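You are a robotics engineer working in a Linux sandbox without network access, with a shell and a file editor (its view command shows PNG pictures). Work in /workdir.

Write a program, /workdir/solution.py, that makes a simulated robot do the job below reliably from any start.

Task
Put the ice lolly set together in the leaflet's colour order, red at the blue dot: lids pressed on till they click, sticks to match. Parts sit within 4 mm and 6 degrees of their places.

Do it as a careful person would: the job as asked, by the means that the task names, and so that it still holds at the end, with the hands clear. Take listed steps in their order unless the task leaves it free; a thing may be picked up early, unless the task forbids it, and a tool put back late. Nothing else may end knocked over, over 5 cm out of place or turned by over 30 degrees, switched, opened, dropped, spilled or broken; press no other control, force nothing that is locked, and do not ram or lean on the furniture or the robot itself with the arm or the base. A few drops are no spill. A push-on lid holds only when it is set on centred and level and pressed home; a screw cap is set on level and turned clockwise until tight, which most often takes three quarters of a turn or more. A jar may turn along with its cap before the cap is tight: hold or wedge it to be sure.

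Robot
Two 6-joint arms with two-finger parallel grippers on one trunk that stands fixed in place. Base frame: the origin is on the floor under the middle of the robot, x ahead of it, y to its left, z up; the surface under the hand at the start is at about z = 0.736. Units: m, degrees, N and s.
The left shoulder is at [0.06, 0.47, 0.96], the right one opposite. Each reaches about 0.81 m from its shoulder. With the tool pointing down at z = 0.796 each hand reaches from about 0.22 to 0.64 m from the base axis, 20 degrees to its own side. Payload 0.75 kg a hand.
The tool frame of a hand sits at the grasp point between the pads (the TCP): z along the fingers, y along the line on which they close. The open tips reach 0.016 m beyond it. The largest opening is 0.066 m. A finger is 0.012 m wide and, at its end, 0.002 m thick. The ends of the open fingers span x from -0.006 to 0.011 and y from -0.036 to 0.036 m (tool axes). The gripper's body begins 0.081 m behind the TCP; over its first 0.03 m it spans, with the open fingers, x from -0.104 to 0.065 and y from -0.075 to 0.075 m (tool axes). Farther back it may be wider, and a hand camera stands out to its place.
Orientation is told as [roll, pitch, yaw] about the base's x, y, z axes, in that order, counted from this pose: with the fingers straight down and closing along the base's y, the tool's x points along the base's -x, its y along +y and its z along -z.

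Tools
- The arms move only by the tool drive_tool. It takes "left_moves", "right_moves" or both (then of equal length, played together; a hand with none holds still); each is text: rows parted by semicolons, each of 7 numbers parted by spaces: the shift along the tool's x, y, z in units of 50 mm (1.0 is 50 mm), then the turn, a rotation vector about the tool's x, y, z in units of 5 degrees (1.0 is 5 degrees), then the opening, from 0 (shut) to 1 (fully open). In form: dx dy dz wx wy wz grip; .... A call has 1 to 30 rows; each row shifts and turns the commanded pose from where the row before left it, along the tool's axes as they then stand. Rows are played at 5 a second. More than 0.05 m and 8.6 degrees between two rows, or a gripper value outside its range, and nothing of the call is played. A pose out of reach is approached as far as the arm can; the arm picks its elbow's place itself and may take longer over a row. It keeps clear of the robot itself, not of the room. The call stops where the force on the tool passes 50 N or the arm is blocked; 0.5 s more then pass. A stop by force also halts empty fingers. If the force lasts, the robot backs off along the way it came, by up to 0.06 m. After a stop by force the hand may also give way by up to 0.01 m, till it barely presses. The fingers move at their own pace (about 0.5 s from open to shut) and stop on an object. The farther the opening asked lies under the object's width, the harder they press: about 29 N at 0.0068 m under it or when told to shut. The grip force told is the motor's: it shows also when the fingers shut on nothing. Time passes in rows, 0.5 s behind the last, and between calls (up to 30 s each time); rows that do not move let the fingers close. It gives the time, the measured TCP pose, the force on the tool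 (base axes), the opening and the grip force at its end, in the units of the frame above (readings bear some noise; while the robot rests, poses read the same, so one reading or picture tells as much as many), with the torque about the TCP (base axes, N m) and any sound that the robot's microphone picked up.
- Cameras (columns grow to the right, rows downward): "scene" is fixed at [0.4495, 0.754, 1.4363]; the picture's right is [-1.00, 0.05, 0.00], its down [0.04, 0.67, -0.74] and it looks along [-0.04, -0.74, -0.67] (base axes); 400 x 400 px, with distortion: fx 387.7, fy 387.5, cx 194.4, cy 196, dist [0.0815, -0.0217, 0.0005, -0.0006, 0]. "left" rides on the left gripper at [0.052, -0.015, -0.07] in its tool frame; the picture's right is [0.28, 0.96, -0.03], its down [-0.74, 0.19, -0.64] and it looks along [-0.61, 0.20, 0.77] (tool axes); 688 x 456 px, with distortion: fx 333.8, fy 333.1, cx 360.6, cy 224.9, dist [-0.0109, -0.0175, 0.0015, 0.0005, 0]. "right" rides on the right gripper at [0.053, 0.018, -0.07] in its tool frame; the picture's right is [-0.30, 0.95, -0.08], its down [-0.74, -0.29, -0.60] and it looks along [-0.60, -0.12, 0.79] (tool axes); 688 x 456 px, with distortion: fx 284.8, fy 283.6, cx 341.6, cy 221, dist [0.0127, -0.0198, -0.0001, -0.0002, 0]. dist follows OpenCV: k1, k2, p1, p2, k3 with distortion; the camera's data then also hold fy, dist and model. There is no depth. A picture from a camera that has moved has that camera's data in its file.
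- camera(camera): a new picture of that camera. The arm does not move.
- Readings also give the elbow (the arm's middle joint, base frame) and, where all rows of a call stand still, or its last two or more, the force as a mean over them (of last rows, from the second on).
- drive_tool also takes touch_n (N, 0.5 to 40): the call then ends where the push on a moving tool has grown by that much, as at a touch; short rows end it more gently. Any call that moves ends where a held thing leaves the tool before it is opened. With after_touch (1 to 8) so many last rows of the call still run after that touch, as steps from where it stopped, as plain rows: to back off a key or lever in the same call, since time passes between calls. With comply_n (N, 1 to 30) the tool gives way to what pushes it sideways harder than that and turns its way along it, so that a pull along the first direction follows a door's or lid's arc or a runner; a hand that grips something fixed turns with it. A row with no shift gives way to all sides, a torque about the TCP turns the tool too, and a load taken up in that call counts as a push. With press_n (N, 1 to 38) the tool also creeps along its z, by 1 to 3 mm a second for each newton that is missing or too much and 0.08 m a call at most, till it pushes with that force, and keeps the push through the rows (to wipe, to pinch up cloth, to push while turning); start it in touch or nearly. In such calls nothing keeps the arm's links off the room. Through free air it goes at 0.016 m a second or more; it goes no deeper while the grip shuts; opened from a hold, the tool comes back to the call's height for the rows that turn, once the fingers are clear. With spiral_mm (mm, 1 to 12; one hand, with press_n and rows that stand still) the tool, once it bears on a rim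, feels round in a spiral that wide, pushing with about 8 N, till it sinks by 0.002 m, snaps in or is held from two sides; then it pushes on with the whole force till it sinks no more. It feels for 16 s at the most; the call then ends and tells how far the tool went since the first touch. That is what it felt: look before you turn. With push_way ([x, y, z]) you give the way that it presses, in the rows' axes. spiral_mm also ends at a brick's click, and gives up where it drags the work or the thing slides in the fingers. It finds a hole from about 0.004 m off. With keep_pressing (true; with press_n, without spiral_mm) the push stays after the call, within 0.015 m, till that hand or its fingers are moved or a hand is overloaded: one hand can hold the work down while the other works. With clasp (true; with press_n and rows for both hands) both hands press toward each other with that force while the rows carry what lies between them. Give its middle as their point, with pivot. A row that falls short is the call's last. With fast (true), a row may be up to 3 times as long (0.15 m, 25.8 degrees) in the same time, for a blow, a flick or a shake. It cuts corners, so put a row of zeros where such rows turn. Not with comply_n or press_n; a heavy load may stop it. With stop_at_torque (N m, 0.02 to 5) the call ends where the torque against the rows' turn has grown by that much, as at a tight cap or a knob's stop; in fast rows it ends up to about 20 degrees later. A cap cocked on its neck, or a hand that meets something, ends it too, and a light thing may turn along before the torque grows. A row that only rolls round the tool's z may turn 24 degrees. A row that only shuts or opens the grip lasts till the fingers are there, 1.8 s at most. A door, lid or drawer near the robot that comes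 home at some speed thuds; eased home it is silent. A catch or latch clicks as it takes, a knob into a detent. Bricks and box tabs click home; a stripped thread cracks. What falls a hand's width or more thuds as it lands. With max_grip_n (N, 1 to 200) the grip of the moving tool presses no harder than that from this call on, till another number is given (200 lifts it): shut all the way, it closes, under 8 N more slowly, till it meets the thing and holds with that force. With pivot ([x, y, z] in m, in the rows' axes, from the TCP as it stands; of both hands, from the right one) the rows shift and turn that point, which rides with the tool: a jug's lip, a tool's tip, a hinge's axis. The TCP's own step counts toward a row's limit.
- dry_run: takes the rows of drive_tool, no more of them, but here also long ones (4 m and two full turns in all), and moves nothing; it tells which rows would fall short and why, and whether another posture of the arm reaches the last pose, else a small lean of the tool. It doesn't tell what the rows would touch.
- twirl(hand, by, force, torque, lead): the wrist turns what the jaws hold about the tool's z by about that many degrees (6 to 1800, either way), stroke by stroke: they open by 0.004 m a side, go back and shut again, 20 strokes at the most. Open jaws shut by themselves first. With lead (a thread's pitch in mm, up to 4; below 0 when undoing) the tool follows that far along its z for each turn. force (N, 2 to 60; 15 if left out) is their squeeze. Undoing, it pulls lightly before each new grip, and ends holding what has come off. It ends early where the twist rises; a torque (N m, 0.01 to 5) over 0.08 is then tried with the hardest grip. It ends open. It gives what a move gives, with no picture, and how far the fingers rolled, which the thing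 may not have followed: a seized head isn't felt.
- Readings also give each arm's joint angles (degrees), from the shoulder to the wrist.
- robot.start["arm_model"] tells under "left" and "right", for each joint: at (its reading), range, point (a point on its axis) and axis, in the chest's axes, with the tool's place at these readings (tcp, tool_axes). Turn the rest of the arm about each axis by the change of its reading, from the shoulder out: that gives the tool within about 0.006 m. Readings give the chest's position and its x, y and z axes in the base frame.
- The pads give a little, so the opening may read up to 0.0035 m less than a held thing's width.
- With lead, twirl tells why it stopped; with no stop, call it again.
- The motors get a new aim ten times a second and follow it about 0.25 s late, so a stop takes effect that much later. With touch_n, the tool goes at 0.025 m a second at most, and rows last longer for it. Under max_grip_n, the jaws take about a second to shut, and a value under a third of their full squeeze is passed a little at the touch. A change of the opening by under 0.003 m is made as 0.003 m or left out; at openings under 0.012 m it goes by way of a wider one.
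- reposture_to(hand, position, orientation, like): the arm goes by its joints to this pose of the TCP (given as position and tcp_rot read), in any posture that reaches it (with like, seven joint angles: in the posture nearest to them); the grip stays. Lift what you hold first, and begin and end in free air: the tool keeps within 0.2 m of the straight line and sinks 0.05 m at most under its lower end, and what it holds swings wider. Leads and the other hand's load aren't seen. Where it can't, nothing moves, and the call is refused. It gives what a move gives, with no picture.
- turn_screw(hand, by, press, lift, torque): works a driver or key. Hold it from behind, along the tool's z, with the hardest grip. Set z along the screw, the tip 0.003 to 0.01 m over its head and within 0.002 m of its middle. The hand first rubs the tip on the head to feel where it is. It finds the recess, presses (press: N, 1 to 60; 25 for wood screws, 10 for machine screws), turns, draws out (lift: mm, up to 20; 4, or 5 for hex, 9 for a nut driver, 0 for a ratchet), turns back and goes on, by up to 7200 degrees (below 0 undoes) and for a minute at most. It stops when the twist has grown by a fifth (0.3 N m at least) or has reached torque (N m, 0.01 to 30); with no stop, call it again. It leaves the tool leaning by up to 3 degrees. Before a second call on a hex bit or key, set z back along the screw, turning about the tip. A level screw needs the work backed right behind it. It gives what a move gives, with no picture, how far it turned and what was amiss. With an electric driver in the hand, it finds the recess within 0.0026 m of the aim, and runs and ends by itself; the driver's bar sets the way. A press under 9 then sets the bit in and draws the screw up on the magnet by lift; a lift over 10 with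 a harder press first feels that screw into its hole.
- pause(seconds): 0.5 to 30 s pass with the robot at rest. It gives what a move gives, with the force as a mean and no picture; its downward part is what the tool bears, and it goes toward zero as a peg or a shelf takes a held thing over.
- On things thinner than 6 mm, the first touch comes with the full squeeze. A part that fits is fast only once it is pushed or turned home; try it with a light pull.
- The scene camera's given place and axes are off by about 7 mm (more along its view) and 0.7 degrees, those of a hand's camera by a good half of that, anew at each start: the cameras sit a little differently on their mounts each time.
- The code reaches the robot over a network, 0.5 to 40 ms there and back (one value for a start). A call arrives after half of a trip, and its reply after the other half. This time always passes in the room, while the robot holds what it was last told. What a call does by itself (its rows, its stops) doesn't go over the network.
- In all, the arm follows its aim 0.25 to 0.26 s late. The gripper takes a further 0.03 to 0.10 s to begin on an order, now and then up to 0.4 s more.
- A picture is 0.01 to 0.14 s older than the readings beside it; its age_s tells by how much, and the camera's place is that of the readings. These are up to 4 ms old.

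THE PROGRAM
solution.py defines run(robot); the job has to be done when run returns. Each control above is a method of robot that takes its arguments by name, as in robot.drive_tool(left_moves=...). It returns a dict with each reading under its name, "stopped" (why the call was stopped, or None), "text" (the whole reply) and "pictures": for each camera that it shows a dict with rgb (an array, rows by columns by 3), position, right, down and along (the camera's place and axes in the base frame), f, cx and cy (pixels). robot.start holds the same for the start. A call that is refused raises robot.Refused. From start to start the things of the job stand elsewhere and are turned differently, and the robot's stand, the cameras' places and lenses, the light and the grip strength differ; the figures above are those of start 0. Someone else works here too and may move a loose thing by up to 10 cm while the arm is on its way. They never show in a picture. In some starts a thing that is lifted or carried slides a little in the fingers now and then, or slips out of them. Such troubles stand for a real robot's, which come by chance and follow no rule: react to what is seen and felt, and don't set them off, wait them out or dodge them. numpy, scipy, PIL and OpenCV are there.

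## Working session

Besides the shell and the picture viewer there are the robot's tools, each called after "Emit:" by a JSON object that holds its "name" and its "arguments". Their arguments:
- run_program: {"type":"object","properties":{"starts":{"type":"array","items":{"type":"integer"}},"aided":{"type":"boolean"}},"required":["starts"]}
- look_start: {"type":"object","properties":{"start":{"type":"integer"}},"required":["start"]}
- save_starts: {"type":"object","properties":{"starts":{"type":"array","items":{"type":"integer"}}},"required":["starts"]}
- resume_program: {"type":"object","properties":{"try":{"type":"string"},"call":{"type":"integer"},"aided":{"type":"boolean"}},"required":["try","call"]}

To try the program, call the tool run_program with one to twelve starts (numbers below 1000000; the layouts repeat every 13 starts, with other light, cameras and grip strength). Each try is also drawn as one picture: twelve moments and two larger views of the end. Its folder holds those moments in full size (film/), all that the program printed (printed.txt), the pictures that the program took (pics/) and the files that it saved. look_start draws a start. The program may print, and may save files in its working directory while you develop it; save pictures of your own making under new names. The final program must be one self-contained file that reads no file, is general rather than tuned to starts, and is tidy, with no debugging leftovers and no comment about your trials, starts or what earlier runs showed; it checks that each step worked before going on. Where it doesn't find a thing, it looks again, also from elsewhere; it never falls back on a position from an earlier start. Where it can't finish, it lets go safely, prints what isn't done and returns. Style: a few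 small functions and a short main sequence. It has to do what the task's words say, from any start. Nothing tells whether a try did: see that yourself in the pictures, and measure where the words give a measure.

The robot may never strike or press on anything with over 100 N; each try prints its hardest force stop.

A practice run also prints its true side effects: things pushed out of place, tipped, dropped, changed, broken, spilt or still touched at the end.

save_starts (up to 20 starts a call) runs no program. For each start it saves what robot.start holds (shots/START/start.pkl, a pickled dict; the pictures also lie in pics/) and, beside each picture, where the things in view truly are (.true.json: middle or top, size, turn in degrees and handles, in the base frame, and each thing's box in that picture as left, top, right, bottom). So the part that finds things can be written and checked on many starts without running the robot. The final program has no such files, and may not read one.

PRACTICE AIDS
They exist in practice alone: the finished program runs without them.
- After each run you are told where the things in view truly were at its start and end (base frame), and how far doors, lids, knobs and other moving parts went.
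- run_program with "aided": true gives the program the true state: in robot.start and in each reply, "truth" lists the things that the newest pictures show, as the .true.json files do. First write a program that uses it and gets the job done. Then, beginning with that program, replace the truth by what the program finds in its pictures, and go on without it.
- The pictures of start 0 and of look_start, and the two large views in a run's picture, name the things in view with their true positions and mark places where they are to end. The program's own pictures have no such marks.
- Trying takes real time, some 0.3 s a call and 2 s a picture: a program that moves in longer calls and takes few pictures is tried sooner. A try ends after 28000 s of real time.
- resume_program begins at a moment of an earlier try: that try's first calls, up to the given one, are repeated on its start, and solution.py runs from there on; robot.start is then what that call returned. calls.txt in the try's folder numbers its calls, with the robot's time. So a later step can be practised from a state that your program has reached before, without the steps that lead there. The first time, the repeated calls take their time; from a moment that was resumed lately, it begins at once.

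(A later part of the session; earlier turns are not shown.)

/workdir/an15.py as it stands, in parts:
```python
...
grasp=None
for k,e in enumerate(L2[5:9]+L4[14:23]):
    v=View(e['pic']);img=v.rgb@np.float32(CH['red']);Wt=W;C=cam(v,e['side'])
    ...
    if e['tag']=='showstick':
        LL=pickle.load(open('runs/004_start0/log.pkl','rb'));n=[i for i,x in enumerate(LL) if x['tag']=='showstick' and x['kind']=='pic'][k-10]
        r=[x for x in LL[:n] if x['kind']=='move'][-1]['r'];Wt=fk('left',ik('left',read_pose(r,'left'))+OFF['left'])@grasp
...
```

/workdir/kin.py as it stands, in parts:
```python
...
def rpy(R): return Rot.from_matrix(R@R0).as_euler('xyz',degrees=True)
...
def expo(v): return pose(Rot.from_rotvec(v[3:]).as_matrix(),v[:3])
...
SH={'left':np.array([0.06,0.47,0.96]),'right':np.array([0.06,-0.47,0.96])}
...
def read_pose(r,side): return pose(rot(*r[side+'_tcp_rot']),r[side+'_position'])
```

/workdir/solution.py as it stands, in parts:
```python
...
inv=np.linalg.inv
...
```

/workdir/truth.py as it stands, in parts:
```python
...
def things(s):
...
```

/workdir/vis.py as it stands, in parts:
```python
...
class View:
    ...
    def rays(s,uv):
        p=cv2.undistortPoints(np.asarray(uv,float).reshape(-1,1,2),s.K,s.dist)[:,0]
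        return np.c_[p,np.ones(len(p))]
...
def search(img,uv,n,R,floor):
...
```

View /workdir/tmp/m.png

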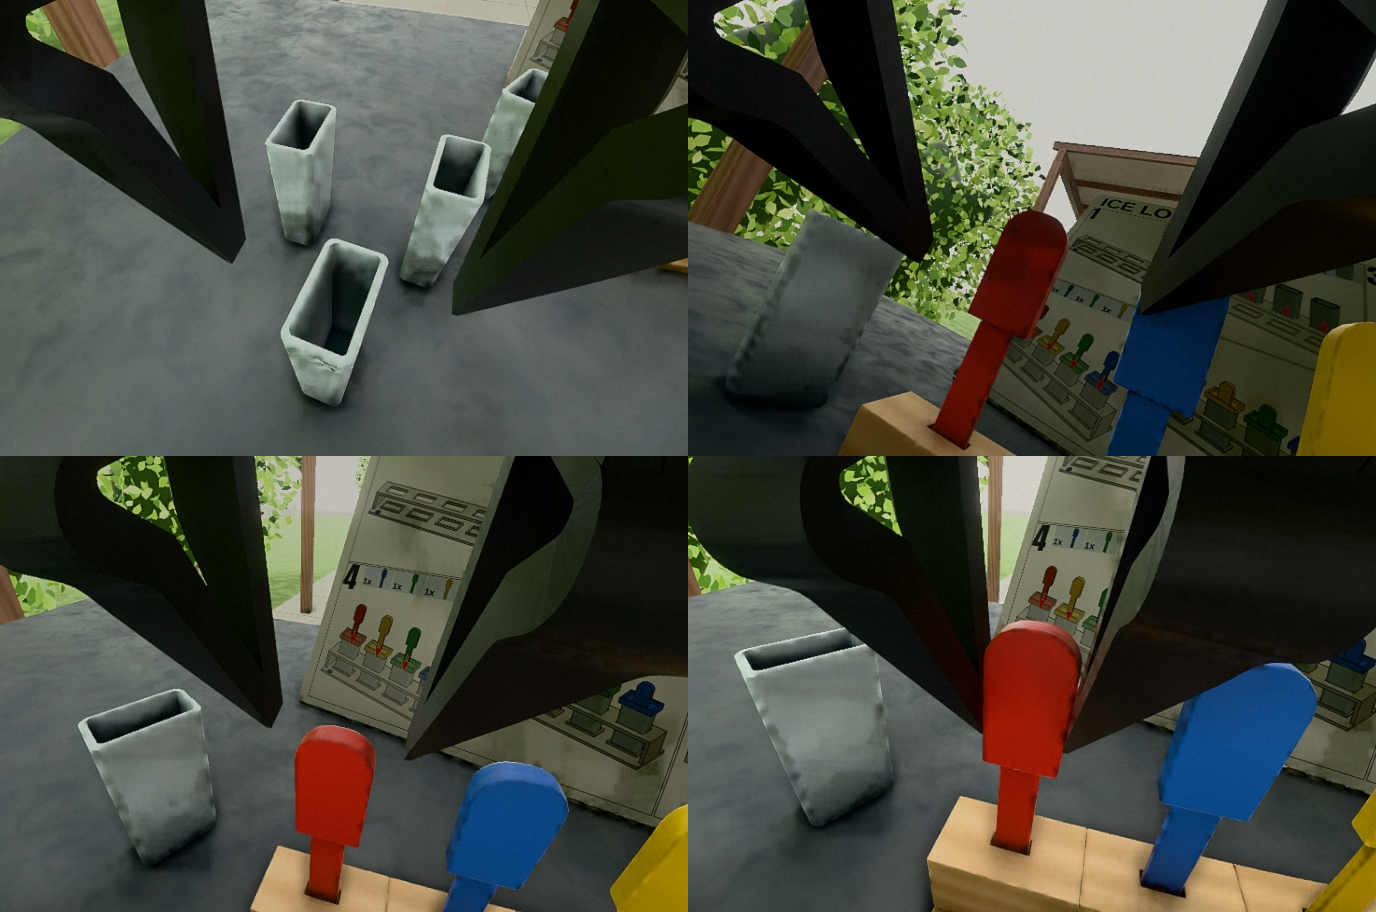

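```bash
cd /workdir && sed -i "s/x\['tag'\]=='showstick'/x.get('tag')=='showstick'/; s/L2\[5:9\]+L4/L2[6:8]+L4/; s/\[k-10\]/[k-8]/" an15.py && python3 an15.py
```

```text
mould3 0.2
stick1 0.82
stick 0.87
stick 0.78
stick 0.66
heldstick 0.62
heldstick 0.84
heldstick 0.85
showstick 0.68
showstick 0.75
showstick 0.88
5 {'BW': 11.74, 'BT': 3.33, 'Z': 65.65, 'WB': 21.88, 'WM': 23.31, 'T': 7.3, 'b1': 0.52, 'b2': 0.8, 'b3': 0.98} mad 0.20
4 {'BW': 11.79, 'BT': 3.21, 'Z': 65.49, 'WB': 21.91, 'WM': 23.35, 'T': 7.33, 'b1': 0.51, 'b2': 0.79, 'b3': 0.98} mad 0.21
3 {'BW': 11.79, 'BT': 3.13, 'Z': 65.62, 'WB': 21.83, 'WM': 23.28, 'T': 7.32, 'b1': 0.52, 'b2': 0.79, 'b3': 0.98} mad 0.20
2 {'BW': 11.76, 'BT': 3.11, 'Z': 65.79, 'WB': 21.72, 'WM': 23.24, 'T': 7.33, 'b1': 0.53, 'b2': 0.79, 'b3': 0.97} mad 0.18
2 {'BW': 11.75, 'BT': 3.08, 'Z': 65.86, 'WB': 21.67, 'WM': 23.2, 'T': 7.34, 'b1': 0.53, 'b2': 0.79, 'b3': 0.97} mad 0.17
2 {'BW': 11.75, 'BT': 3.12, 'Z': 65.87, 'WB': 21.67, 'WM': 23.19, 'T': 7.4, 'b1': 0.53, 'b2': 0.79, 'b3': 0.97} mad 0.17
```

View /workdir/tmp/m.png

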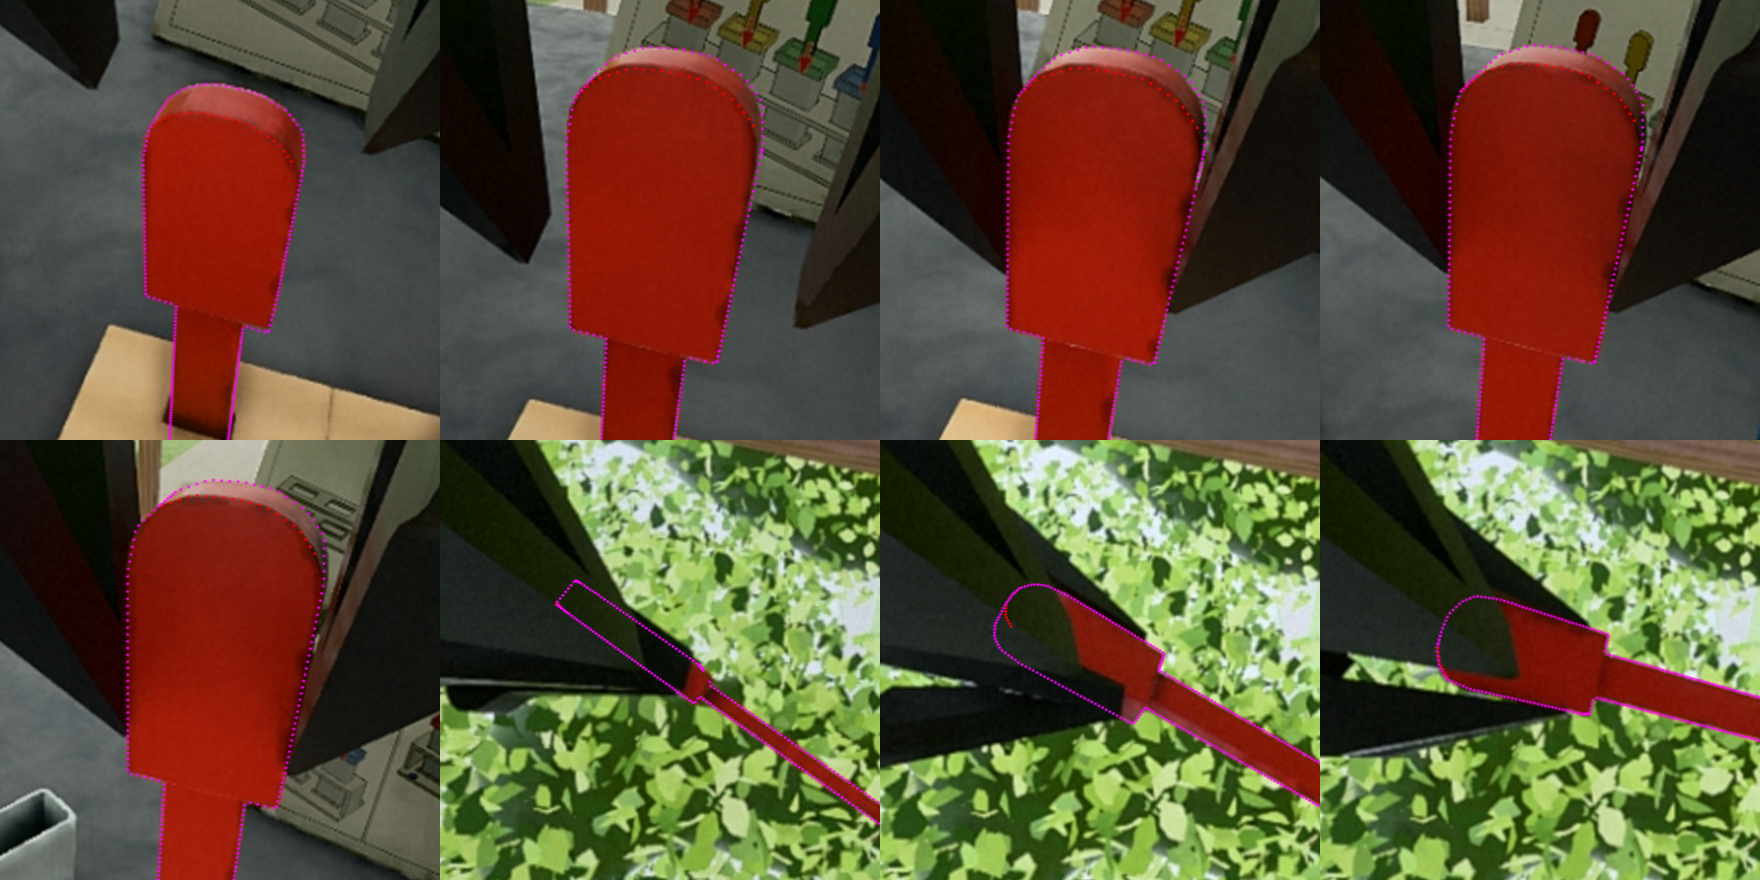

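```bash
mkdir -p /workdir/src && cd /workdir
cat > src/p1_geom.py <<'E'
"""Assemble the ice lolly set: moulds into the stand, lids onto the moulds, sticks through the lids.

The hand cameras fit edge models to the things. One Kalman filter holds the things' poses and the
errors of both arms. Grasps, views and paths are searched against these models.
"""
import functools
import itertools
import math
import re
from collections import namedtuple

import cv2
import numpy as np
from numpy.linalg import inv, norm

MM, DEG = 1e-3, math.pi / 180
RNG = np.random.default_rng(0)


# ---------------------------------------------------------------- poses

def twist(v):
    """Pose from a shift and a rotation vector."""
    pose = np.eye(4)
    pose[:3, :3], pose[:3, 3] = cv2.Rodrigues(np.array(v[3:], float))[0], v[:3]
    return pose


def untwist(pose):
    return np.r_[pose[:3, 3], Rotation.from_matrix(pose[:3, :3]).as_rotvec()]


def shift(x=0, y=0, z=0):
    return np.array([[1, 0, 0, x], [0, 1, 0, y], [0, 0, 1, z], [0, 0, 0, 1.0]])


def turn(x=0, y=0, z=0):
    return twist((0, 0, 0, x, y, z))


def carry(pose, points):
    return points @ pose[:3, :3].T + pose[:3, 3]


def rigid(pose):
    """The pose without the scale that the set's frames carry."""
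    return pose / np.r_[norm(pose[:3, :3], axis=0), 1]


def spread(*values):
    """Standard deviations of a pose: three in mm, then three in degrees."""
    return np.array(values) * np.repeat([MM, DEG], 3)


# ---------------------------------------------------------------- shapes

def ring(length, width, z, radius=0, at=(0, 0)):
    """Corners of a level rectangle, from mm to m."""
    corners = []
    for quarter, signs in enumerate([(1, 1), (-1, 1), (-1, -1), (1, -1)]):
        centre = np.add(at, np.multiply(signs, (length / 2 - radius, width / 2 - radius)))
        for angle in (np.linspace(0, 90, 4 if radius else 1) + 90 * quarter) * DEG:
            corners.append([*(centre + radius * np.array([math.cos(angle), math.sin(angle)])), z])
    return np.array(corners) * MM


def block(length, width, bottom, top, radius=0, at=(0, 0)):
    return ring(length, width, bottom, radius, at), ring(length, width, top, radius, at)


class Shape:
    """Convex solids, each spanned by two rings, less convex holes; sampled along its edges."""

    def __init__(self, solids, holes=(), step=2.0):
        pieces = [*solids, *holes]
        faces = 2 + max(len(low) for low, _ in pieces)
        planes, lines = [], []
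        for low, high in pieces:
            cap = np.cross(low[1] - low[0], low[2] - low[1])
            normals = np.vstack([np.cross(np.roll(low, -1, 0) - low, high - low), cap, cap])
            points = np.vstack([low, low[0], high[0]])
            outward = np.sign(((points - (low + high).mean(0) / 2) * normals).sum(1))
            normals *= (outward / norm(normals, axis=1))[:, None]
            planes.append(np.resize(np.c_[normals, (normals * points).sum(1)], (faces, 4)))
            lines += [*zip(low, np.roll(low, -1, 0)), *zip(high, np.roll(high, -1, 0)), *zip(low, high)]
        self.normals, self.offsets = np.array(planes)[..., :3], np.array(planes)[..., 3]
        self.solids, self.corners = len(solids), np.vstack([np.vstack(solid) for solid in solids])
        self.low, self.high = self.corners.min(0), self.corners.max(0)
        self.centre, self.radius = (self.low + self.high) / 2, norm(self.high - self.low) / 2
        starts, ends = np.swapaxes(lines, 0, 1)
        lengths = norm(ends - starts, axis=1)
        counts = np.round(lengths / (step * MM)).astype(int)
        self.edge = np.repeat(np.arange(len(lines)), counts)
        along = np.concatenate([(np.arange(count) + 0.5) / max(count, 1) for count in counts])
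        self.points = starts[self.edge] + (ends - starts)[self.edge] * along[:, None]
        self.tangents = ((ends - starts) / lengths[:, None])[self.edge]

    def cast(self, pose, rays):
        """Depth and surface normal at which rays from the origin first meet the shape at pose."""
        back = inv(pose)
        slope = self.normals @ (back[:3, :3] @ rays.T) + 1e-12
        reach = (self.offsets - self.normals @ back[:3, 3])[..., None] / slope
        ahead, behind = np.where(slope < 0, reach, -np.inf), np.where(slope > 0, reach, np.inf)
        enter, leave = ahead.max(1), behind.min(1)
        solid = np.arange(len(enter))[:, None] < self.solids
        depth = np.where(solid, enter, leave)
        inside = (depth[:, None] + 1e-7 > enter) & (depth[:, None] + 1e-7 < leave)
        real = inside[:, :self.solids].any(1) & ~inside[:, self.solids:].any(1) & (enter < leave) & (depth > 0)
        piece, ray = np.where(real, depth, np.inf).argmin(0), np.arange(len(rays))
        face = np.where(solid, ahead.argmax(1), behind.argmin(1))[piece, ray]
        normals = self.normals[piece, face] * np.where(solid[piece], 1, -1)
        return np.where(real[piece, ray], depth[piece, ray], np.inf), normals @ rigid(pose)[:3, :3].T

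    def distance(self, points, limit):
        """How near the points come to the solids, up to limit."""
        points = points[((points > self.low - limit) & (points < self.high + limit)).all(1)]
        heights = self.normals[:self.solids] @ points.T - self.offsets[:self.solids, :, None]
        return heights.max(1).min(initial=limit)


def clearance(bodies, obstacles, limit):
    """Smallest gap, up to limit, between two lists of (shape, pose)."""
    for (shape, pose), (other, other_pose) in itertools.product(bodies, obstacles):
        between = inv(pose) @ other_pose
        if norm(carry(between, other.centre) - shape.centre) < shape.radius + 1.1 * other.radius + limit:
            limit = shape.distance(carry(between, other.points), limit)
            limit = other.distance(carry(inv(between), shape.points), limit)
    return limit


def stick_face(y):
    half = [(10.9, 66), (11.65, 97), (10.7, 102.8), (8.15, 105.7), (4.1, 107.6)]
    return np.array([(x, y, z) for x, z in half + [(-x, z) for x, z in half[::-1]]]) * MM


@functools.lru_cache
def hand_shape(opening):
    """Fingers, rail, brackets and wrist in the tool frame, for an opening in whole mm."""
    sections = [(13, 3, 16), (25, 12, -12), (50, 23, -52), (60, 34, -68), (56, 38, -82)]
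    solids = [block(52, 132, -106, -81, at=(4, 0)), block(86, 48, -140, -85, at=(-63, 0)),
              block(46, 60, -104, -78, at=(43, 0)), block(60, 72, -230, -104)]
    for side in (1, -1):
        rings = [ring(wide, thick, z, at=(1.5, side * (opening + thick) / 2)) for wide, thick, z in sections]
        solids += zip(rings[1:], rings)
    return Shape(solids, step=6)


WINDOWS = [(k - 1.5) * 69.95 for k in range(4)]
SLOTS = [(k - 1.5) * 50 for k in range(4)]
SHAPES = {
    'stand': Shape([block(292, 80, 3.9, 4), block(291.6, 50.1, 44.6, 50.1)]
                   + [block(6, 50.1, 4, 44.6, at=(x, 0)) for x in (-142.8, 142.8)],
                   [block(45.2, 25.2, 44.5, 50.101, at=(x, 0)) for x in WINDOWS], step=4),
    'holder': Shape([block(200, 60, 0, 8), block(200, 26, 8, 38)], step=4),
    'mould': Shape([(ring(42, 22, 0, 3), ring(46, 26, 85, 3.8))], [(ring(36, 16, 3), ring(40, 20, 85.001))]),
    'lid': Shape([block(54, 34, 6, 17), block(38.5, 18.6, 0, 6.1)],
                 [block(48.2, 28, 10.1, 17.001), block(12.7, 4.45, -0.001, 10.101)], step=1.5),
    'stick': Shape([block(11.8, 3.2, 0, 66.1), (stick_face(-3.75), stick_face(3.75))], step=1.5),
}
FOREARM = Shape([block(70, 70, -30, 300)], step=20)
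TRUNK = Shape([block(400, 1100, 0, 860, at=(-30, 0))], step=40)
TABLE = Shape([block(3000, 3000, -300, 0)], step=3000)
E
sed -i 's/^from numpy.linalg import inv, norm/from numpy.linalg import inv, norm\nfrom scipy.spatial.transform import Rotation/' src/p1_geom.py
cat > src/p2_vision.py <<'E'


# ---------------------------------------------------------------- pictures

CHANNELS = {'red': (1, -0.5, -0.5), 'yellow': (0.5, 0.5, -1), 'green': (-0.5, 1, -0.5), 'blue': (-0.7, -0.3, 1),
            'wood': (0.9, 0.1, -1)}
HUES = {'red': (0, 18, 0.45), 'yellow': (50, 13, 0.6), 'green': (122, 35, 0.4), 'blue': (215, 25, 0.45),
        'wood': (31, 11, 0.3)}
COLOURS = ('red', 'yellow', 'green', 'blue')
Edges = namedtuple('Edges', 'pixels normals slopes lines sizes')
Fit = namedtuple('Fit', 'move information quality count')


def camera_pose(picture):
    pose = shift(*picture['position'])
    pose[:3, :3] = Rotation.from_matrix(np.array([picture['right'], picture['down'], picture['along']]).T).as_matrix()
    return pose


def sample(image, pixels):
    pixels = pixels.astype(np.float32)
    return cv2.remap(image, pixels[..., 0], pixels[..., 1], cv2.INTER_LINEAR, borderMode=cv2.BORDER_REPLICATE)


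class View:
    """A white-balanced picture, its lens, the camera's pose and the arms that may stand in it."""

    def __init__(self, picture, arm, pose, arms):
        self.arm, self.pose, self.arms = arm, pose, arms
        self.focal = np.array([picture['f'], picture.get('fy', picture['f'])])
        self.middle = np.array([picture['cx'], picture['cy']])
        self.lens = picture.get('dist', np.zeros(5))
        rgb = picture['rgb'].astype(np.float32)
        patches = cv2.resize(rgb, None, fx=0.2, fy=0.2, interpolation=cv2.INTER_AREA).reshape(-1, 3)
        grey = patches[(patches.min(1) > 0.6 * patches.max(1)) & (patches.min(1) > 20) & (patches.max(1) < 250)]
        self.rgb = rgb * np.float32(grey.mean() / grey.mean(0)) if len(grey) else rgb
        self.size = np.array(rgb.shape[1::-1])
        self.masks = {}

    def project(self, points):
        """Pixels of points in the camera's frame, and which of them lie in the picture."""
        x, y = np.moveaxis(points[..., :2] / np.maximum(points[..., 2:], 1e-3), -1, 0)
        (k1, k2, p1, p2, k3), r = self.lens, np.minimum(x * x + y * y, 3)
        gain = 1 + r * (k1 + r * (k2 + r * k3))
        bent = np.stack([x * gain + 2 * p1 * x * y + p2 * (r + 2 * x * x),
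                         y * gain + 2 * p2 * x * y + p1 * (r + 2 * y * y)], -1)
        pixels = bent * self.focal + self.middle
        return pixels, (points[..., 2] > 0.02) & (pixels > 4).all(-1) & (pixels < self.size - 5).all(-1)

    def channel(self, colour):
        """An image that is bright where the colour is."""
        return self.rgb.min(2) if colour == 'white' else self.rgb @ np.float32(CHANNELS[colour])

    def mask(self, colour):
        """One where the picture has the colour, else zero."""
        if colour not in self.masks:
            hue, saturation, value = cv2.split(cv2.cvtColor(cv2.GaussianBlur(self.rgb, (0, 0), 0.7), cv2.COLOR_RGB2HSV))
            if colour == 'white':
                mask = (saturation < 0.3) & (value > 1.45 * np.percentile(value[:self.size[1] // 2], 35))
            else:
                middle, width, least = HUES[colour]
                mask = (abs((hue - middle + 180) % 360 - 180) < width) & (saturation > least) & (value > 35)
            self.masks[colour] = mask.astype(np.float32)
        return self.masks[colour]


def first_hit(bodies, rays):
    """Depth at which each ray from the origin meets any of the bodies."""
    depth = np.full(len(rays), np.inf)
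    for shape, pose in bodies:
        near = norm(np.cross(rays, carry(pose, shape.centre)), axis=1) < 1.1 * shape.radius * norm(rays, axis=1)
        if near.any():
            depth[near] = np.minimum(depth[near], shape.cast(pose, rays[near])[0])
    return depth


def outline(view, part, pose, alike, others):
    """The edges that a part at pose (camera frame) must show; normals point to the darker side."""
    shape = part.shape
    points = carry(pose, shape.points)
    across, far = np.cross(points, shape.tangents @ rigid(pose)[:3, :3].T), norm(points, axis=1)
    index = np.flatnonzero(view.project(points)[1] & (norm(across, axis=1) > 0.25 * far))
    points, across, slack = points[index], across[index], 1.5 * MM / far[index]
    across *= (far[index] / norm(across, axis=1) / view.focal[0])[:, None]
    (one, one_normal), (two, two_normal) = (shape.cast(pose, points + k * across) for k in (0.05, -0.05))
    rim = np.isinf(one) != np.isinf(two)
    light = [np.where(np.isinf(depth), -9, normal @ view.pose[2, :3] - 0.1 * (depth > other + slack))
             for depth, normal, other in ((one, one_normal, two), (two, two_normal, one))]
    ridge = ((one_normal * two_normal).sum(1) < 0.5) & (((one_normal - two_normal) * across).sum(1) > 0)
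    crease = (ridge | (one > two + 2 * slack) | (two > one + 2 * slack)) & (np.maximum(*light) > 0.5)
    keep = rim | (crease & (abs(np.minimum(one, two) - 1) < slack) & (part.kind != 'stick'))
    across *= np.where(light[0] > light[1], 1, -1)[:, None] * -1
    index, points, across, rim, slack = (values[keep] for values in (index, points, across, rim, slack))
    outer, inner = (first_hit(alike + others, points + k * across) for k in (2, -2))
    keep = (np.minimum(outer, inner) > 1 - 2 * slack) & ~(rim & np.isfinite(first_hit(alike, points + 2 * across)))
    index, points, across = index[keep], points[keep], across[keep]
    pixels = view.project(points)[0]
    normals = view.project(points + across)[0] - pixels
    normals /= norm(normals, axis=1, keepdims=True)
    sizes = view.focal[0] / points[:, 2]
    pull = np.c_[normals, -(normals * points[:, :2]).sum(1) / points[:, 2]] * sizes[:, None] @ pose[:3, :3]
    return Edges(pixels, normals, np.c_[pull, np.cross(shape.points[index], pull)], shape.edge[index], sizes)


def contrasts(image, edges, reach):
    """Fall in brightness across each edge sample, every half pixel within reach, relative to a clear edge."""
    offsets = np.arange(-reach - 1.5, reach + 1.6, 0.5)
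    lines = edges.pixels[:, None] + offsets[:, None] * edges.normals[:, None]
    along = (edges.normals[:, ::-1] * (1, -1))[:, None]
    profile = sum(sample(image, lines + k * along) for k in (-1.2, 0, 1.2)) / 3
    fall = cv2.filter2D(profile, -1, np.float32([[1, 2, 2, 0, -2, -2, -1]]) / 5)[:, 3:-3]
    return fall / max(7.0, 0.2 * np.percentile(fall.max(1), 80))


def coarse_move(image, edges, covariance):
    """The move within the covariance that lays most samples on edges, by a narrowing random search."""
    root = np.linalg.cholesky(covariance)
    slopes = edges.slopes @ root
    reach = int(np.clip(3 * norm(slopes, axis=1).max(), 4, 70))
    fall = contrasts(image, edges, reach)
    strength = np.sqrt(np.clip(fall / 3 - 0.1, 0, 1)) * (fall >= cv2.dilate(fall, np.ones((1, 5))))
    mean, cloud, rows = np.zeros(6), np.eye(6), np.arange(len(slopes))
    for _ in range(10):
        root_now = np.linalg.cholesky(cloud)
        blur = max(1.2, 0.5 * norm(slopes @ root_now, axis=1).mean())
        soft = cv2.GaussianBlur(cv2.dilate(strength, np.ones((1, 2 * int(blur) + 1))), (0, 1), blur)
        trials = mean + RNG.standard_normal((500, 6)) @ root_now.T
        at = np.clip(np.rint(2 * (trials @ slopes.T + reach)).astype(int), 0, 4 * reach)
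        best = trials[np.argsort(0.003 * (trials ** 2).sum(1) - soft[rows, at].mean(1))[:30]]
        mean, cloud = best.mean(0), np.cov(best.T) + 0.1 * cloud
        if blur == 1.2:
            break
    return root @ mean


def fine_fit(image, edges, move, covariance, reach):
    """Robust least squares on the nearest edges. Blur may fatten the thing; each line has a small error of its own."""
    fall = contrasts(image, edges, reach + 1)
    offsets = np.arange(-reach - 0.5, reach + 0.6, 0.5)
    peak = (fall[:, 1:-1] >= fall[:, :-2]) & (fall[:, 1:-1] > fall[:, 2:])
    score = peak * np.sqrt(np.maximum(fall[:, 1:-1], 0)) * np.exp(-(offsets / reach) ** 2)
    rows, at = np.arange(len(fall)), score.argmax(1)
    before, top, after = (fall[rows, at + k] for k in range(3))
    found = offsets[at] + 0.25 * (before - after) / np.minimum(before - 2 * top + after, -1e-6)
    trust = peak[rows, at] * np.clip(1.5 * top - 0.5, 0, 1)
    noise = 0.3 ** 2 + np.bincount(edges.lines)[edges.lines] * (0.15 ** 2 + (0.07 * MM * edges.sizes) ** 2)
    slopes, wanted = np.c_[edges.slopes, np.ones(len(rows))], found + edges.slopes @ move
    prior = np.pad(inv(covariance), (0, 1)) + np.diag([0] * 6 + [0.4 ** -2])
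    move, tolerance = np.r_[move, 0], 0.7 + 0.15 * MM * edges.sizes
    for width in (reach, reach / 2, 1, 1, 1):
        weights = trust / noise / (1 + ((wanted - slopes @ move) / (width * tolerance)) ** 2) ** 2
        information = slopes.T @ (slopes * weights[:, None]) + prior
        move = np.linalg.solve(information, slopes.T @ (weights * wanted))
    quality = (trust * (abs(wanted - slopes @ move) < 1.2 * tolerance)).mean()
    return Fit(move[:6], inv(inv(information)[:6, :6]), quality, len(rows))


def match(view, part, pose, covariance, bodies):
    """Fit the part's edges near pose (camera frame). None where too little of it is in view."""
    image, fit, move = view.channel(part.colour), None, np.zeros(6)
    for reach in (0, 3, 2):
        edges = outline(view, part, pose @ twist(move), *bodies)
        if len(edges.lines) < 25:
            return None
        if reach:
            fit = fine_fit(image, edges, move, covariance, reach)
        move = fit.move if reach else coarse_move(image, edges, covariance)
    tint = sample(view.mask(part.colour), (edges.pixels - edges.normals)[None]).mean()
    return fit._replace(quality=fit.quality * min(1, 2 * tint))
E
```

```text
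(no output)
```

```bash
cd /workdir && python3 - <<'E'
import re
s=open('src/p2_vision.py').read()
s=s.replace("np.where(light[0] > light[1], 1, -1)[:, None] * -1","np.where(light[0] > light[1], -1, 1)[:, None]")
s=s.replace('''    """A white-balanced picture, its lens, the camera's pose and the arms that may stand in it."""

    def __init__(self, picture, arm, pose, arms):
        self.arm, self.pose, self.arms = arm, pose, arms
''','''    """A white-balanced picture with its lens, the camera's pose and how both arms stood."""

    def __init__(self, picture, arm):
        self.arm, self.pose, self.read = arm, arm.camera(), arm.read
        self.hand, self.other_arm = arm.hand(), arm.other.bodies(load=False)
''')
open('src/p2_vision.py','w').write(s)
E
cat > src/p3_arm.py <<'E'


# ---------------------------------------------------------------- arms

UPPER_ARM, FOREARM_LENGTH, HAND_LENGTH, FULL_OPENING = (0.05955, 0, 0.3), 0.3, 0.1997, 0.066
LOWEST = np.array([-100, -70, 30, -172, 14, -172]) * DEG
HIGHEST = np.array([100, 67.5, 150, 172, 122, 172]) * DEG
PARKED = np.array([0, -5, 90, 0, 90, 0]) * DEG
FRICTION = np.array([0.25, 0.75, 0.4, 0.3, 0.3, 0.3]) * DEG
PLAY = np.array([0.12, 0.15, 0.15, 0.15, 0.25, 0.15]) * DEG


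class Trouble(Exception):
    """A step did not work."""


class Belief:
    """A Kalman filter over small errors. Each owner reads its own slot of x."""

    def __init__(self):
        self.x, self.covariance = np.zeros(0), np.zeros((0, 0))

    def add(self, deviations):
        grow = (0, len(deviations))
        slot = slice(len(self.x), len(self.x) + grow[1])
        self.x, self.covariance = np.pad(self.x, grow), np.pad(self.covariance, grow)
        self.loosen(slot, deviations)
        return slot

    def loosen(self, slot, deviations):
        self.covariance[slot, slot] += np.diag(np.square(deviations))

    def forget(self, slot, deviations, keep=0.0):
        self.x[slot] *= keep
        self.covariance[slot] *= keep
        self.covariance[:, slot] *= keep
        self.loosen(slot, np.multiply(deviations, math.sqrt(1 - keep ** 2)))

    def slopes(self, function, slots):
        """How the pose that the function gives changes with each error in the slots."""
        back, slopes = inv(function()), np.zeros((6, len(self.x)))
        for k in {k for slot in slots for k in range(slot.start, slot.stop)}:
            self.x[k] += 1e-6
            change = back @ function()
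            self.x[k] -= 1e-6
            slopes[:, k] = np.r_[change[:3, 3], change[2, 1], change[0, 2], change[1, 0]] / 1e-6
        return slopes

    def update(self, slopes, covariance, fit):
        gain = self.covariance @ slopes.T @ inv(covariance)
        self.x += gain @ fit.move
        self.covariance -= gain @ (covariance - inv(fit.information)) @ gain.T
        self.covariance = (self.covariance + self.covariance.T) / 2


class Arm:
    """One arm. Joint angles are true ones, except `read` (from the motors) and `aim` (sent to them)."""

    def __init__(self, scene, side):
        self.scene, self.side, self.belief, self.other = scene, side, scene.belief, None
        self.shoulder = np.array([0.06, 0.47 if side == 'left' else -0.47, 0.96])
        self.offsets = self.belief.add(np.array([1.2, 0.7, 0.7, 2.5, 1.2, 3]) * DEG)
        self.play = self.belief.add(PLAY)
        self.mount_error = self.belief.add(spread(2.5, 2.5, 2.5, 0.45, 0.45, 0.45))
        self.slots = [self.offsets, self.play, self.mount_error, scene.slot]
        self.reply = scene.robot.start
        self.nominal_mount = inv(self.reading()) @ camera_pose(self.reply['pictures'][side])
        self.aim = self.read = self.solve(self.reading(), limits=False)
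        self.opening, self.sag, self.way = FULL_OPENING, np.zeros(6), np.zeros(6)

    def elbow(self, q):
        return shift(*self.shoulder) @ turn(z=q[0]) @ turn(y=q[1]) @ shift(*UPPER_ARM) @ turn(y=q[2])

    def tool(self, q=None):
        q = self.joints() if q is None else q
        return self.elbow(q) @ shift(z=FOREARM_LENGTH) @ turn(z=q[3]) @ turn(y=q[4]) @ turn(z=q[5]) @ shift(z=HAND_LENGTH)

    def solve(self, pose, limits=True):
        """Joint angles for a tool pose, or None."""
        x, y, z = pose[:3, 3] - HAND_LENGTH * pose[:3, 2] - self.shoulder
        upper, span = math.hypot(*UPPER_ARM), math.hypot(x, y, z)
        if limits and not 0.1 < span < upper + FOREARM_LENGTH:
            return None
        near, far = (math.acos(min(1, (a * a + span * span - b * b) / (2 * a * span)))
                     for a, b in ((upper, FOREARM_LENGTH), (FOREARM_LENGTH, upper)))
        waist, pitch = math.atan2(y, x), math.atan2(math.hypot(x, y), z)
        shoulder = pitch - near - math.atan2(UPPER_ARM[0], UPPER_ARM[2])
        wrist = turn(y=-pitch - far) @ turn(z=-waist) @ pose
        q = np.array([waist, shoulder, pitch + far - shoulder, math.atan2(wrist[1, 2], wrist[0, 2]),
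                      math.atan2(math.hypot(*wrist[2, :2]), wrist[2, 2]), math.atan2(wrist[2, 1], -wrist[2, 0])])
        read = q - self.belief.x[self.offsets]
        return q if not limits or ((LOWEST < read) & (read < HIGHEST)).all() else None

    def get(self, name):
        return self.reply[f'{self.side}_{name}']

    def reading(self):
        roll, pitch, yaw = np.array(self.get('tcp_rot')) * DEG
        return shift(*self.get('position')) @ turn(z=yaw) @ turn(y=pitch) @ turn(x=roll) @ turn(y=math.pi)

    def note(self, read):
        """Take new readings. The play in the joints changes as they move."""
        travel = abs(read - self.read).max()
        self.belief.forget(self.play, PLAY, math.exp(-travel / (20 * DEG) - min(travel / (3 * DEG), 0.05)))
        self.read = read

    def joints(self):
        return self.read + self.belief.x[self.offsets] + self.belief.x[self.play]

    def mount(self):
        return self.nominal_mount @ twist(self.belief.x[self.mount_error])

    def camera(self):
        return self.tool() @ self.mount()

    def pose(self):
        """The frame of what the hand holds."""
        return self.tool() @ self.scene.scaling()

    def hand(self, opening=None):
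        return hand_shape(round((opening or self.get('width')) / MM))

    def load(self):
        return next((part for part in self.scene.parts if part.parent is self), None)

    def bodies(self, q=None, opening=None, load=True):
        q = self.joints() if q is None else q
        tool, part = self.tool(q), load and self.load()
        held = [(part.shape, tool @ self.scene.scaling() @ part.local())] if part else []
        return [(self.hand(opening), tool), (FOREARM, self.elbow(q))] + held

    def send(self, aims, **options):
        """Play one row for each aim. Tells whether all of them were played."""
        for first in range(0, len(aims), 30):
            poses = [self.tool(q) for q in [self.aim, *aims[first:first + 30]]]
            steps = [untwist(inv(a) @ b) / spread(50, 50, 50, 5, 5, 5) for a, b in zip(poses, poses[1:])]
            rows = ';'.join(' '.join(f'{v:.5f}' for v in (*step, self.opening / FULL_OPENING)) for step in steps)
            reply = self.scene.robot.drive_tool(**{f'{self.side}_moves': rows}, **options)
            for arm in (self, self.other):
                arm.reply = reply
                arm.note(arm.solve(arm.reading(), limits=False))
            self.aim = aims[first:first + 30][-1]
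            if reply['stopped'] or abs(self.aim - self.read).max() > 12 * DEG:
                self.aim = self.read
                return False
        return True

    def follow(self, path, learn=True, **options):
        """Go through joint angles, each joint aimed ahead by its friction and its sag."""
        bias, start = self.joints() - self.read, self.read
        at, aim, aims = start, self.aim, []
        for q in path:
            moving = abs(q - bias - at) > 0.04 * DEG
            self.way = np.where(moving, np.sign(q - bias - at), self.way)
            at = np.where(moving, q - bias, at)
            aim = np.where(moving, at + self.sag + self.way * FRICTION, aim)
            aims += self.between(aims[-1] if aims else self.aim, aim, 0.04)
        done = self.send(aims, **options)
        if done and learn:
            self.sag = np.clip(self.sag + 0.5 * (at != start) * (at - self.read), -3 * DEG, 3 * DEG)
        return done

    def between(self, start, end, step=0.028):
        """Joint angles from start (left out) to end, at most a step apart at the tool."""
        poses = [self.tool(q) for q in np.linspace(start, end, 5)]
        moves = np.array([untwist(inv(a) @ b) for a, b in zip(poses, poses[1:])])
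        length = 4 * max(norm(moves[:, :3], axis=1).max(), 0.3 * norm(moves[:, 3:], axis=1).max())
        return list(np.linspace(start, end, 2 + int(length / step))[1:])

    def grip(self, opening):
        self.opening = min(opening, FULL_OPENING)
        self.send([self.aim] * 3)
E
cat > src/p4_scene.py <<'E'


# ---------------------------------------------------------------- the scene

PICTURE_ERROR = spread(0.03, 0.03, 0.03, 0.02, 0.02, 0.02)
NUDGED = spread(5, 5, 3, 3, 3, 5)


class Part:
    """A thing whose pose is parent @ joint @ error @ offset. Without a parent its place is unknown."""

    def __init__(self, scene, kind, colour):
        self.kind, self.colour, self.shape, self.belief = kind, colour, SHAPES[kind], scene.belief
        self.slot = self.belief.add(np.zeros(6))
        self.parent, self.joint, self.offset, self.home = None, np.eye(4), np.eye(4), False

    def __str__(self):
        return f'{self.colour} {self.kind}'

    def attach(self, parent, joint, offset, deviations):
        self.parent, self.joint, self.offset = parent, joint, offset
        self.belief.forget(self.slot, deviations)

    def local(self):
        return self.joint @ twist(self.belief.x[self.slot]) @ self.offset

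    def pose(self):
        return self.parent.pose() @ self.local()

    def centre(self):
        return carry(self.pose(), self.shape.centre)

    @property
    def slots(self):
        return [self.slot] + self.parent.slots

    def root(self):
        return self.parent.root() if isinstance(self.parent, Part) else self.parent


class Scene:
    """The table, as the parent of all that stands on it, with the things and the arms."""

    def __init__(self, robot):
        self.robot, self.belief = robot, Belief()
        self.slot = self.belief.add([0.05, 0.01])
        self.slots = [self.slot]
        self.arms = left, right = Arm(self, 'left'), Arm(self, 'right')
        left.other, right.other = right, left
        self.stand, self.holder = Part(self, 'stand', 'white'), Part(self, 'holder', 'wood')
        self.moulds = [Part(self, 'mould', 'white') for _ in WINDOWS]
        self.lids, self.sticks = ({colour: Part(self, kind, colour) for colour in COLOURS} for kind in ('lid', 'stick'))
        self.parts = [self.stand, self.holder, *self.moulds, *self.lids.values(), *self.sticks.values()]
        self.leaflet = (Shape([block(400, 1000, 0, 300)], step=20), shift(0.82, 0, 0.74))
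        self.unseen = [(TABLE, shift(z=0.87))]

    def scale(self):
        return math.exp(self.belief.x[self.slot][0])

    def scaling(self):
        return np.diag([self.scale()] * 3 + [1])

    def pose(self):
        return shift(z=0.738 + self.belief.x[self.slot][1]) @ self.scaling()

    def placed(self):
        return [part for part in self.parts if part.root()]

    def obstacles(self, *ignored):
        """All that the arms must keep clear of, apart from each other."""
        things = [(part.shape, part.pose()) for part in self.parts if part.root() is self and part not in ignored]
        return [(TABLE, self.pose()), (TRUNK, np.eye(4)), self.leaflet] + self.unseen + things

    def snap(self, arm):
        return View(self.robot.camera(camera=arm.side)['pictures'][arm.side], arm)

    def around(self, view, part):
        """The bodies near a part in a view's frame: those of its own colour, and the others."""
        back = inv(view.pose)
        alike, others = [], [(view.hand, inv(view.arm.mount()))]
        others += [(shape, back @ pose) for shape, pose in view.other_arm]
        for other in self.placed():
            if other is not part:
                (alike if other.colour == part.colour else others).append((other.shape, back @ other.pose()))
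        (alike if part.colour == 'white' else others).append((self.leaflet[0], back @ self.leaflet[1]))
        return alike, others

    def measure(self, view, part, least=0.6):
        """Fit a part in a view and learn from it. True if it is there, False if not, None if it is out of sight."""
        view.pose = view.arm.camera()
        slopes = self.belief.slopes(lambda: inv(view.arm.camera()) @ part.pose() / self.scale() + np.diag(
            [0, 0, 0, 1 - 1 / self.scale()]), part.slots + view.arm.slots)
        covariance = slopes @ self.belief.covariance @ slopes.T + np.diag(PICTURE_ERROR ** 2)
        fit = match(view, part, inv(view.pose) @ part.pose(), covariance, self.around(view, part))
        if fit is None:
            return None
        if fit.quality < least or fit.move @ np.linalg.solve(covariance, fit.move) > 40:
            return False
        self.belief.update(slopes, covariance, fit)
        view.pose = view.arm.camera()
        return True
E
cat > src/p5_paths.py <<'E'


# ---------------------------------------------------------------- paths and viewpoints

def strain(q):
    """How awkward a posture is."""
    return (np.maximum(0, np.maximum(LOWEST - q, q - HIGHEST) / (15 * DEG) + 1) ** 2).sum() + 0.1 * (q[3] ** 2 + 0.3 * q[5] ** 2)


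def route(arm, goal, margin=0.03):
    """A free path to the goal, with the shoulder raised on the way as far as needed; None if there is none."""
    obstacles, start = arm.scene.obstacles() + arm.other.bodies(), arm.joints()
    ends = [(arm.tool(q)[:3, 3], clearance(arm.bodies(q), obstacles, margin)) for q in (start, goal)]

    def clear(q):
        needed = min(margin, *(gap - 0.002 + 0.2 * norm(arm.tool(q)[:3, 3] - place) for place, gap in ends))
        return clearance(arm.bodies(q), obstacles, margin) >= needed and arm.tool(q)[0, 3] > 0.15

    @functools.lru_cache
    def free(a, b):
        return all(clear(q) for q in arm.between(a, b, 0.025))

    lifts = np.array([(0, 0), (-10, 0), (-14, 12), (-25, 0), (-32, 20), (-50, 20), (-60, 40)]) * DEG
    vias = [[tuple(np.clip(q + np.r_[0, lift, 0, 0, 0], np.minimum(q, LOWEST), HIGHEST.clip(q))) for lift in lifts] for q in (start, goal)]
    pairs = sorted(itertools.product(range(len(lifts)), repeat=2), key=sum)
    for middle, (i, j) in itertools.product(([], [tuple(PARKED)]), pairs):
        stops = [vias[0][0], vias[0][i], *middle, vias[1][j], vias[1][0]]
        legs = [leg for leg in zip(stops, stops[1:]) if leg[0] != leg[1]]
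        if all(free(*leg) for leg in sorted(legs, key=lambda leg: norm(np.subtract(*leg)))):
            return [q for leg in legs for q in arm.between(*leg)]
    return None


def travel(arm, goal):
    """Go to the goal through free air; the other arm makes room if it has to."""
    path = route(arm, goal)
    if path is None:
        arm.other.follow(route(arm.other, PARKED) or [])
        path = route(arm, goal)
    if path is None or not arm.follow(path + [goal]):
        raise Trouble(f'the {arm.side} arm has no free way')


def viewpoint(arm, points, distance, cost, elevations=(40, 55, 70, 85), avoid=(), ignored=()):
    """The cheapest posture from which the hand camera sees the points; None if there is none."""
    centre, back, options = points.mean(0), turn(x=-15 * DEG) @ inv(arm.mount()), []
    for azimuth, elevation, far in itertools.product(range(0, 360, 20), elevations, (distance, 1.3 * distance)):
        eye = shift(*centre) @ turn(z=azimuth * DEG) @ turn(y=(90 + elevation) * DEG) @ shift(z=-far)
        for roll in range(0, 360, 30):
            q = arm.solve(eye @ turn(z=roll * DEG) @ back)
            if q is not None and q[4] > 25 * DEG:
                options.append((strain(q) + 2 * far / distance + cost(q, eye), q, eye[:3, 3]))
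    obstacles, blinds = arm.scene.obstacles() + list(avoid), arm.scene.obstacles(*ignored)[2:] + list(avoid)
    best, best_cost = None, np.inf
    for value, q, eye in sorted(options, key=lambda option: option[0]):
        if value > best_cost:
            break
        if clearance(arm.bodies(q, FULL_OPENING), obstacles, 0.03) >= 0.03 and arm.tool(q)[0, 3] > 0.2:
            bodies = [(shape, shift(*-eye) @ pose) for shape, pose in blinds if shape is not TABLE]
            value += 8 * (first_hit(bodies, points - eye) < 0.97).mean()
            if value < best_cost:
                best, best_cost = q, value
    return best


def unlike(views, arm):
    """A cost that prefers postures far from those of earlier views."""
    earlier = np.array([view.read for view in views if view.arm is arm] or [PARKED])
    return lambda q, eye: -2 * min(1.5, norm((q - earlier) * (3, 2, 2, 1, 1, 0.6), axis=1).min())


def survey(scene, targets, views):
    """Let each arm picture these places; y counts toward the arm's own side."""
    for arm in scene.arms:
        travel(arm.other, PARKED)
        for x, y in targets:
            point = np.array([[x, y * np.sign(arm.shoulder[1]), 0.78]])
            q = viewpoint(arm, point, 0.27, unlike(views, arm), avoid=arm.other.bodies())
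            if q is not None:
                travel(arm, q)
                views.append(scene.snap(arm))
E
cat > src/dev.py <<'E'


# ================================================================ dev harness
import pickle, time, sys, traceback
np.set_printoptions(suppress=True, precision=2, linewidth=200)
class Tap:
    def __init__(s, robot):
        s.r, s.start, s.Refused, s.log, s.n = robot, robot.start, robot.Refused, [], 0
    def __getattr__(s, name):
        if name.startswith('__'): raise AttributeError(name)
        def call(**kw):
            r = getattr(s.r, name)(**kw); s.n += 1
            s.log.append((name, kw, r))
            extra = [l for l in r['text'].split('\n') if l.strip() and not l.startswith(('left', 'right', 'chest', 't:'))]
            if name == 'drive_tool' and (extra or r['stopped']): print('  #%d' % s.n, r['stopped'], extra)
            return r
        return call
E
cat > src/exp_survey.py <<'E'
def run(robot):
    tap=Tap(robot); scene=Scene(tap); views=[]
    try:
        t=time.process_time()
        for arm in scene.arms: arm.grip(0)
        survey(scene,[(0.37,0.03)]*5+[(0.45,0.3),(0.45,0.25),(0.55,0.15),(0.6,0.05)],views)
        print('cpu',time.process_time()-t,len(views))
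    finally:
        pickle.dump(dict(start=tap.start,log=tap.log,views=[(v.arm.side,v.read) for v in views]),open('log.pkl','wb'))
E
cat > build.py <<'E'
import glob,sys
main=''.join(open(f).read() for f in sorted(glob.glob('/workdir/src/p*.py')))
open('/workdir/main.py','w').write(main)
open('/workdir/solution.py','w').write(main+''.join(open('/workdir/src/%s.py'%n).read() for n in sys.argv[1:]))
E
cat > fake.py <<'E'
import pickle,numpy as np
from kin import *
class Refused(Exception): pass
class Fake:
    "ideal arms, start pictures only"
    Refused=Refused
    def __init__(s,n): s.start=pickle.load(open(f'shots/{n}/start.pkl','rb')); s.r=dict(s.start); s.T={k:read_pose(s.start,k) for k in SH}; s.rows=0
    def drive_tool(s,**kw):
        for side in SH:
            for row in kw.get(side+'_moves','').split(';'):
                if not row: continue
                v=np.array(row.split(),float); s.rows+=1
                assert np.linalg.norm(v[:3])<=1 and np.linalg.norm(v[3:6])*5<8.6,v
                s.T[side]=s.T[side]@expo(np.r_[v[:3]*.05,v[3:6]*5*D]); s.r[side+'_width']=v[6]*.066
            s.r[side+'_position']=s.T[side][:3,3];s.r[side+'_tcp_rot']=rpy(s.T[side][:3,:3])
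        return dict(s.r,stopped=None,text='')
    def camera(s,camera): return dict(pictures=s.start['pictures'],text='',stopped=None)
E
python3 build.py dev exp_survey && cd tmp && ln -sfn ../shots shots && PYTHONPATH=.. python3 - <<'E'
import solution as S,fake,pickle,numpy as np
f=fake.Fake(0);S.run(f);print(f.rows)
for s,q in pickle.load(open('log.pkl','rb'))['views']: print(s,np.degrees(q).round())
E
```

```text
Traceback (most recent call last):
  File "<stdin>", line 1, in <module>
  File "/workdir/solution.py", line 12, in <module>
    import cv2
ModuleNotFoundError: No module named 'cv2'
```

```bash
cd /workdir/tmp && echo $PYTHONPATH; PYTHONPATH=$PYTHONPATH:.. python3 - <<'E'
import solution as S,fake,pickle,numpy as np
f=fake.Fake(0);S.run(f);print(f.rows)
for s,q in pickle.load(open('log.pkl','rb'))['views']: print(s,np.degrees(q).round())
E
```

```text
cpu 1.646865117 18
448
left [-59.  14.  94.   2.  61.  -3.]
left [-61.  41.  49.   6. 100.   3.]
left [-33.  35.  66. -30.  91.  32.]
left [-80.  30.  84.  41.  80.  25.]
left [-39.  10. 106. -46.  46. -53.]
left [-24.  -6. 121.  -1.  56.  13.]
left [ -8.  17.  95. -33.  79.  -8.]
left [ -47.   33.   68.   14.   65. -101.]
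left [-40.  24.  90.  28.  30.  98.]
right [57. 34. 60. -4. 91. -1.]
right [47. 13. 97. 11. 59. -8.]
right [ 74.  17.  99. -39.  62. -20.]
right [32. 45. 52. 37. 99. 42.]
right [ 78.  50.  43. -41. 100. -72.]
right [ 17.   7. 100.   7.  74.   7.]
right [ 31. -11. 130.   8.  36.  62.]
right [ 38.  29.  71.  -1.  64. 117.]
right [  43.   37.   62.  -18.   52. -115.]
```

```bash
cd /workdir && sed -i 's/-2 \* min(1.5, norm((q - earlier) \* (3, 2, 2, 1, 1, 0.6), axis=1).min())/-1.5 * min(2.2, norm((q - earlier) * (2, 1, 1, 1.3, 1, 0.8), axis=1).min())/' src/p5_paths.py && python3 build.py dev exp_survey && cd tmp && python3 - <<'E'
import solution as S,fake,pickle,numpy as np
for k in (0,1,9):
    f=fake.Fake(k);S.run(f);print(f.rows)
for s,q in pickle.load(open('log.pkl','rb'))['views']: print(s,np.degrees(q).round())
E
```

```text
cpu 2.116062978 18
719
cpu 2.152054136 18
800
cpu 2.090658489 18
742
left [-59.  35.  58.   4.  91. -21.]
left [-45.  10. 102. -11.  45. 106.]
left [ -58.    5.  111.   -1.   32. -135.]
left [ -29.   50.   48.  -43.   94. -125.]
left [-69.   1. 125.  60.  29.  46.]
left [ -3.   7. 107. -26.  70. -22.]
left [-46.  49.  41.  27. 109. 101.]
left [ -17.   12.  111.  -53.   28. -155.]
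left [-48.  32.  72.  30.  53.  52.]
right [ 62.  41.  48. -10. 101.   2.]
right [ 47.   4. 114.  36.  32.  87.]
right [ 70.   5. 121. -57.  38. -43.]
right [  41.   20.   86.   13.   58. -122.]
right [ 62.  39.  51.  -7.  82. 159.]
right [ 1. 14. 96. 28. 84.  8.]
right [ -4.  -4. 138.  79.  43.  91.]
right [ 56.  49.  46. -45.  89. -95.]
right [ 37.  36.  63.  12.  53. 107.]
```

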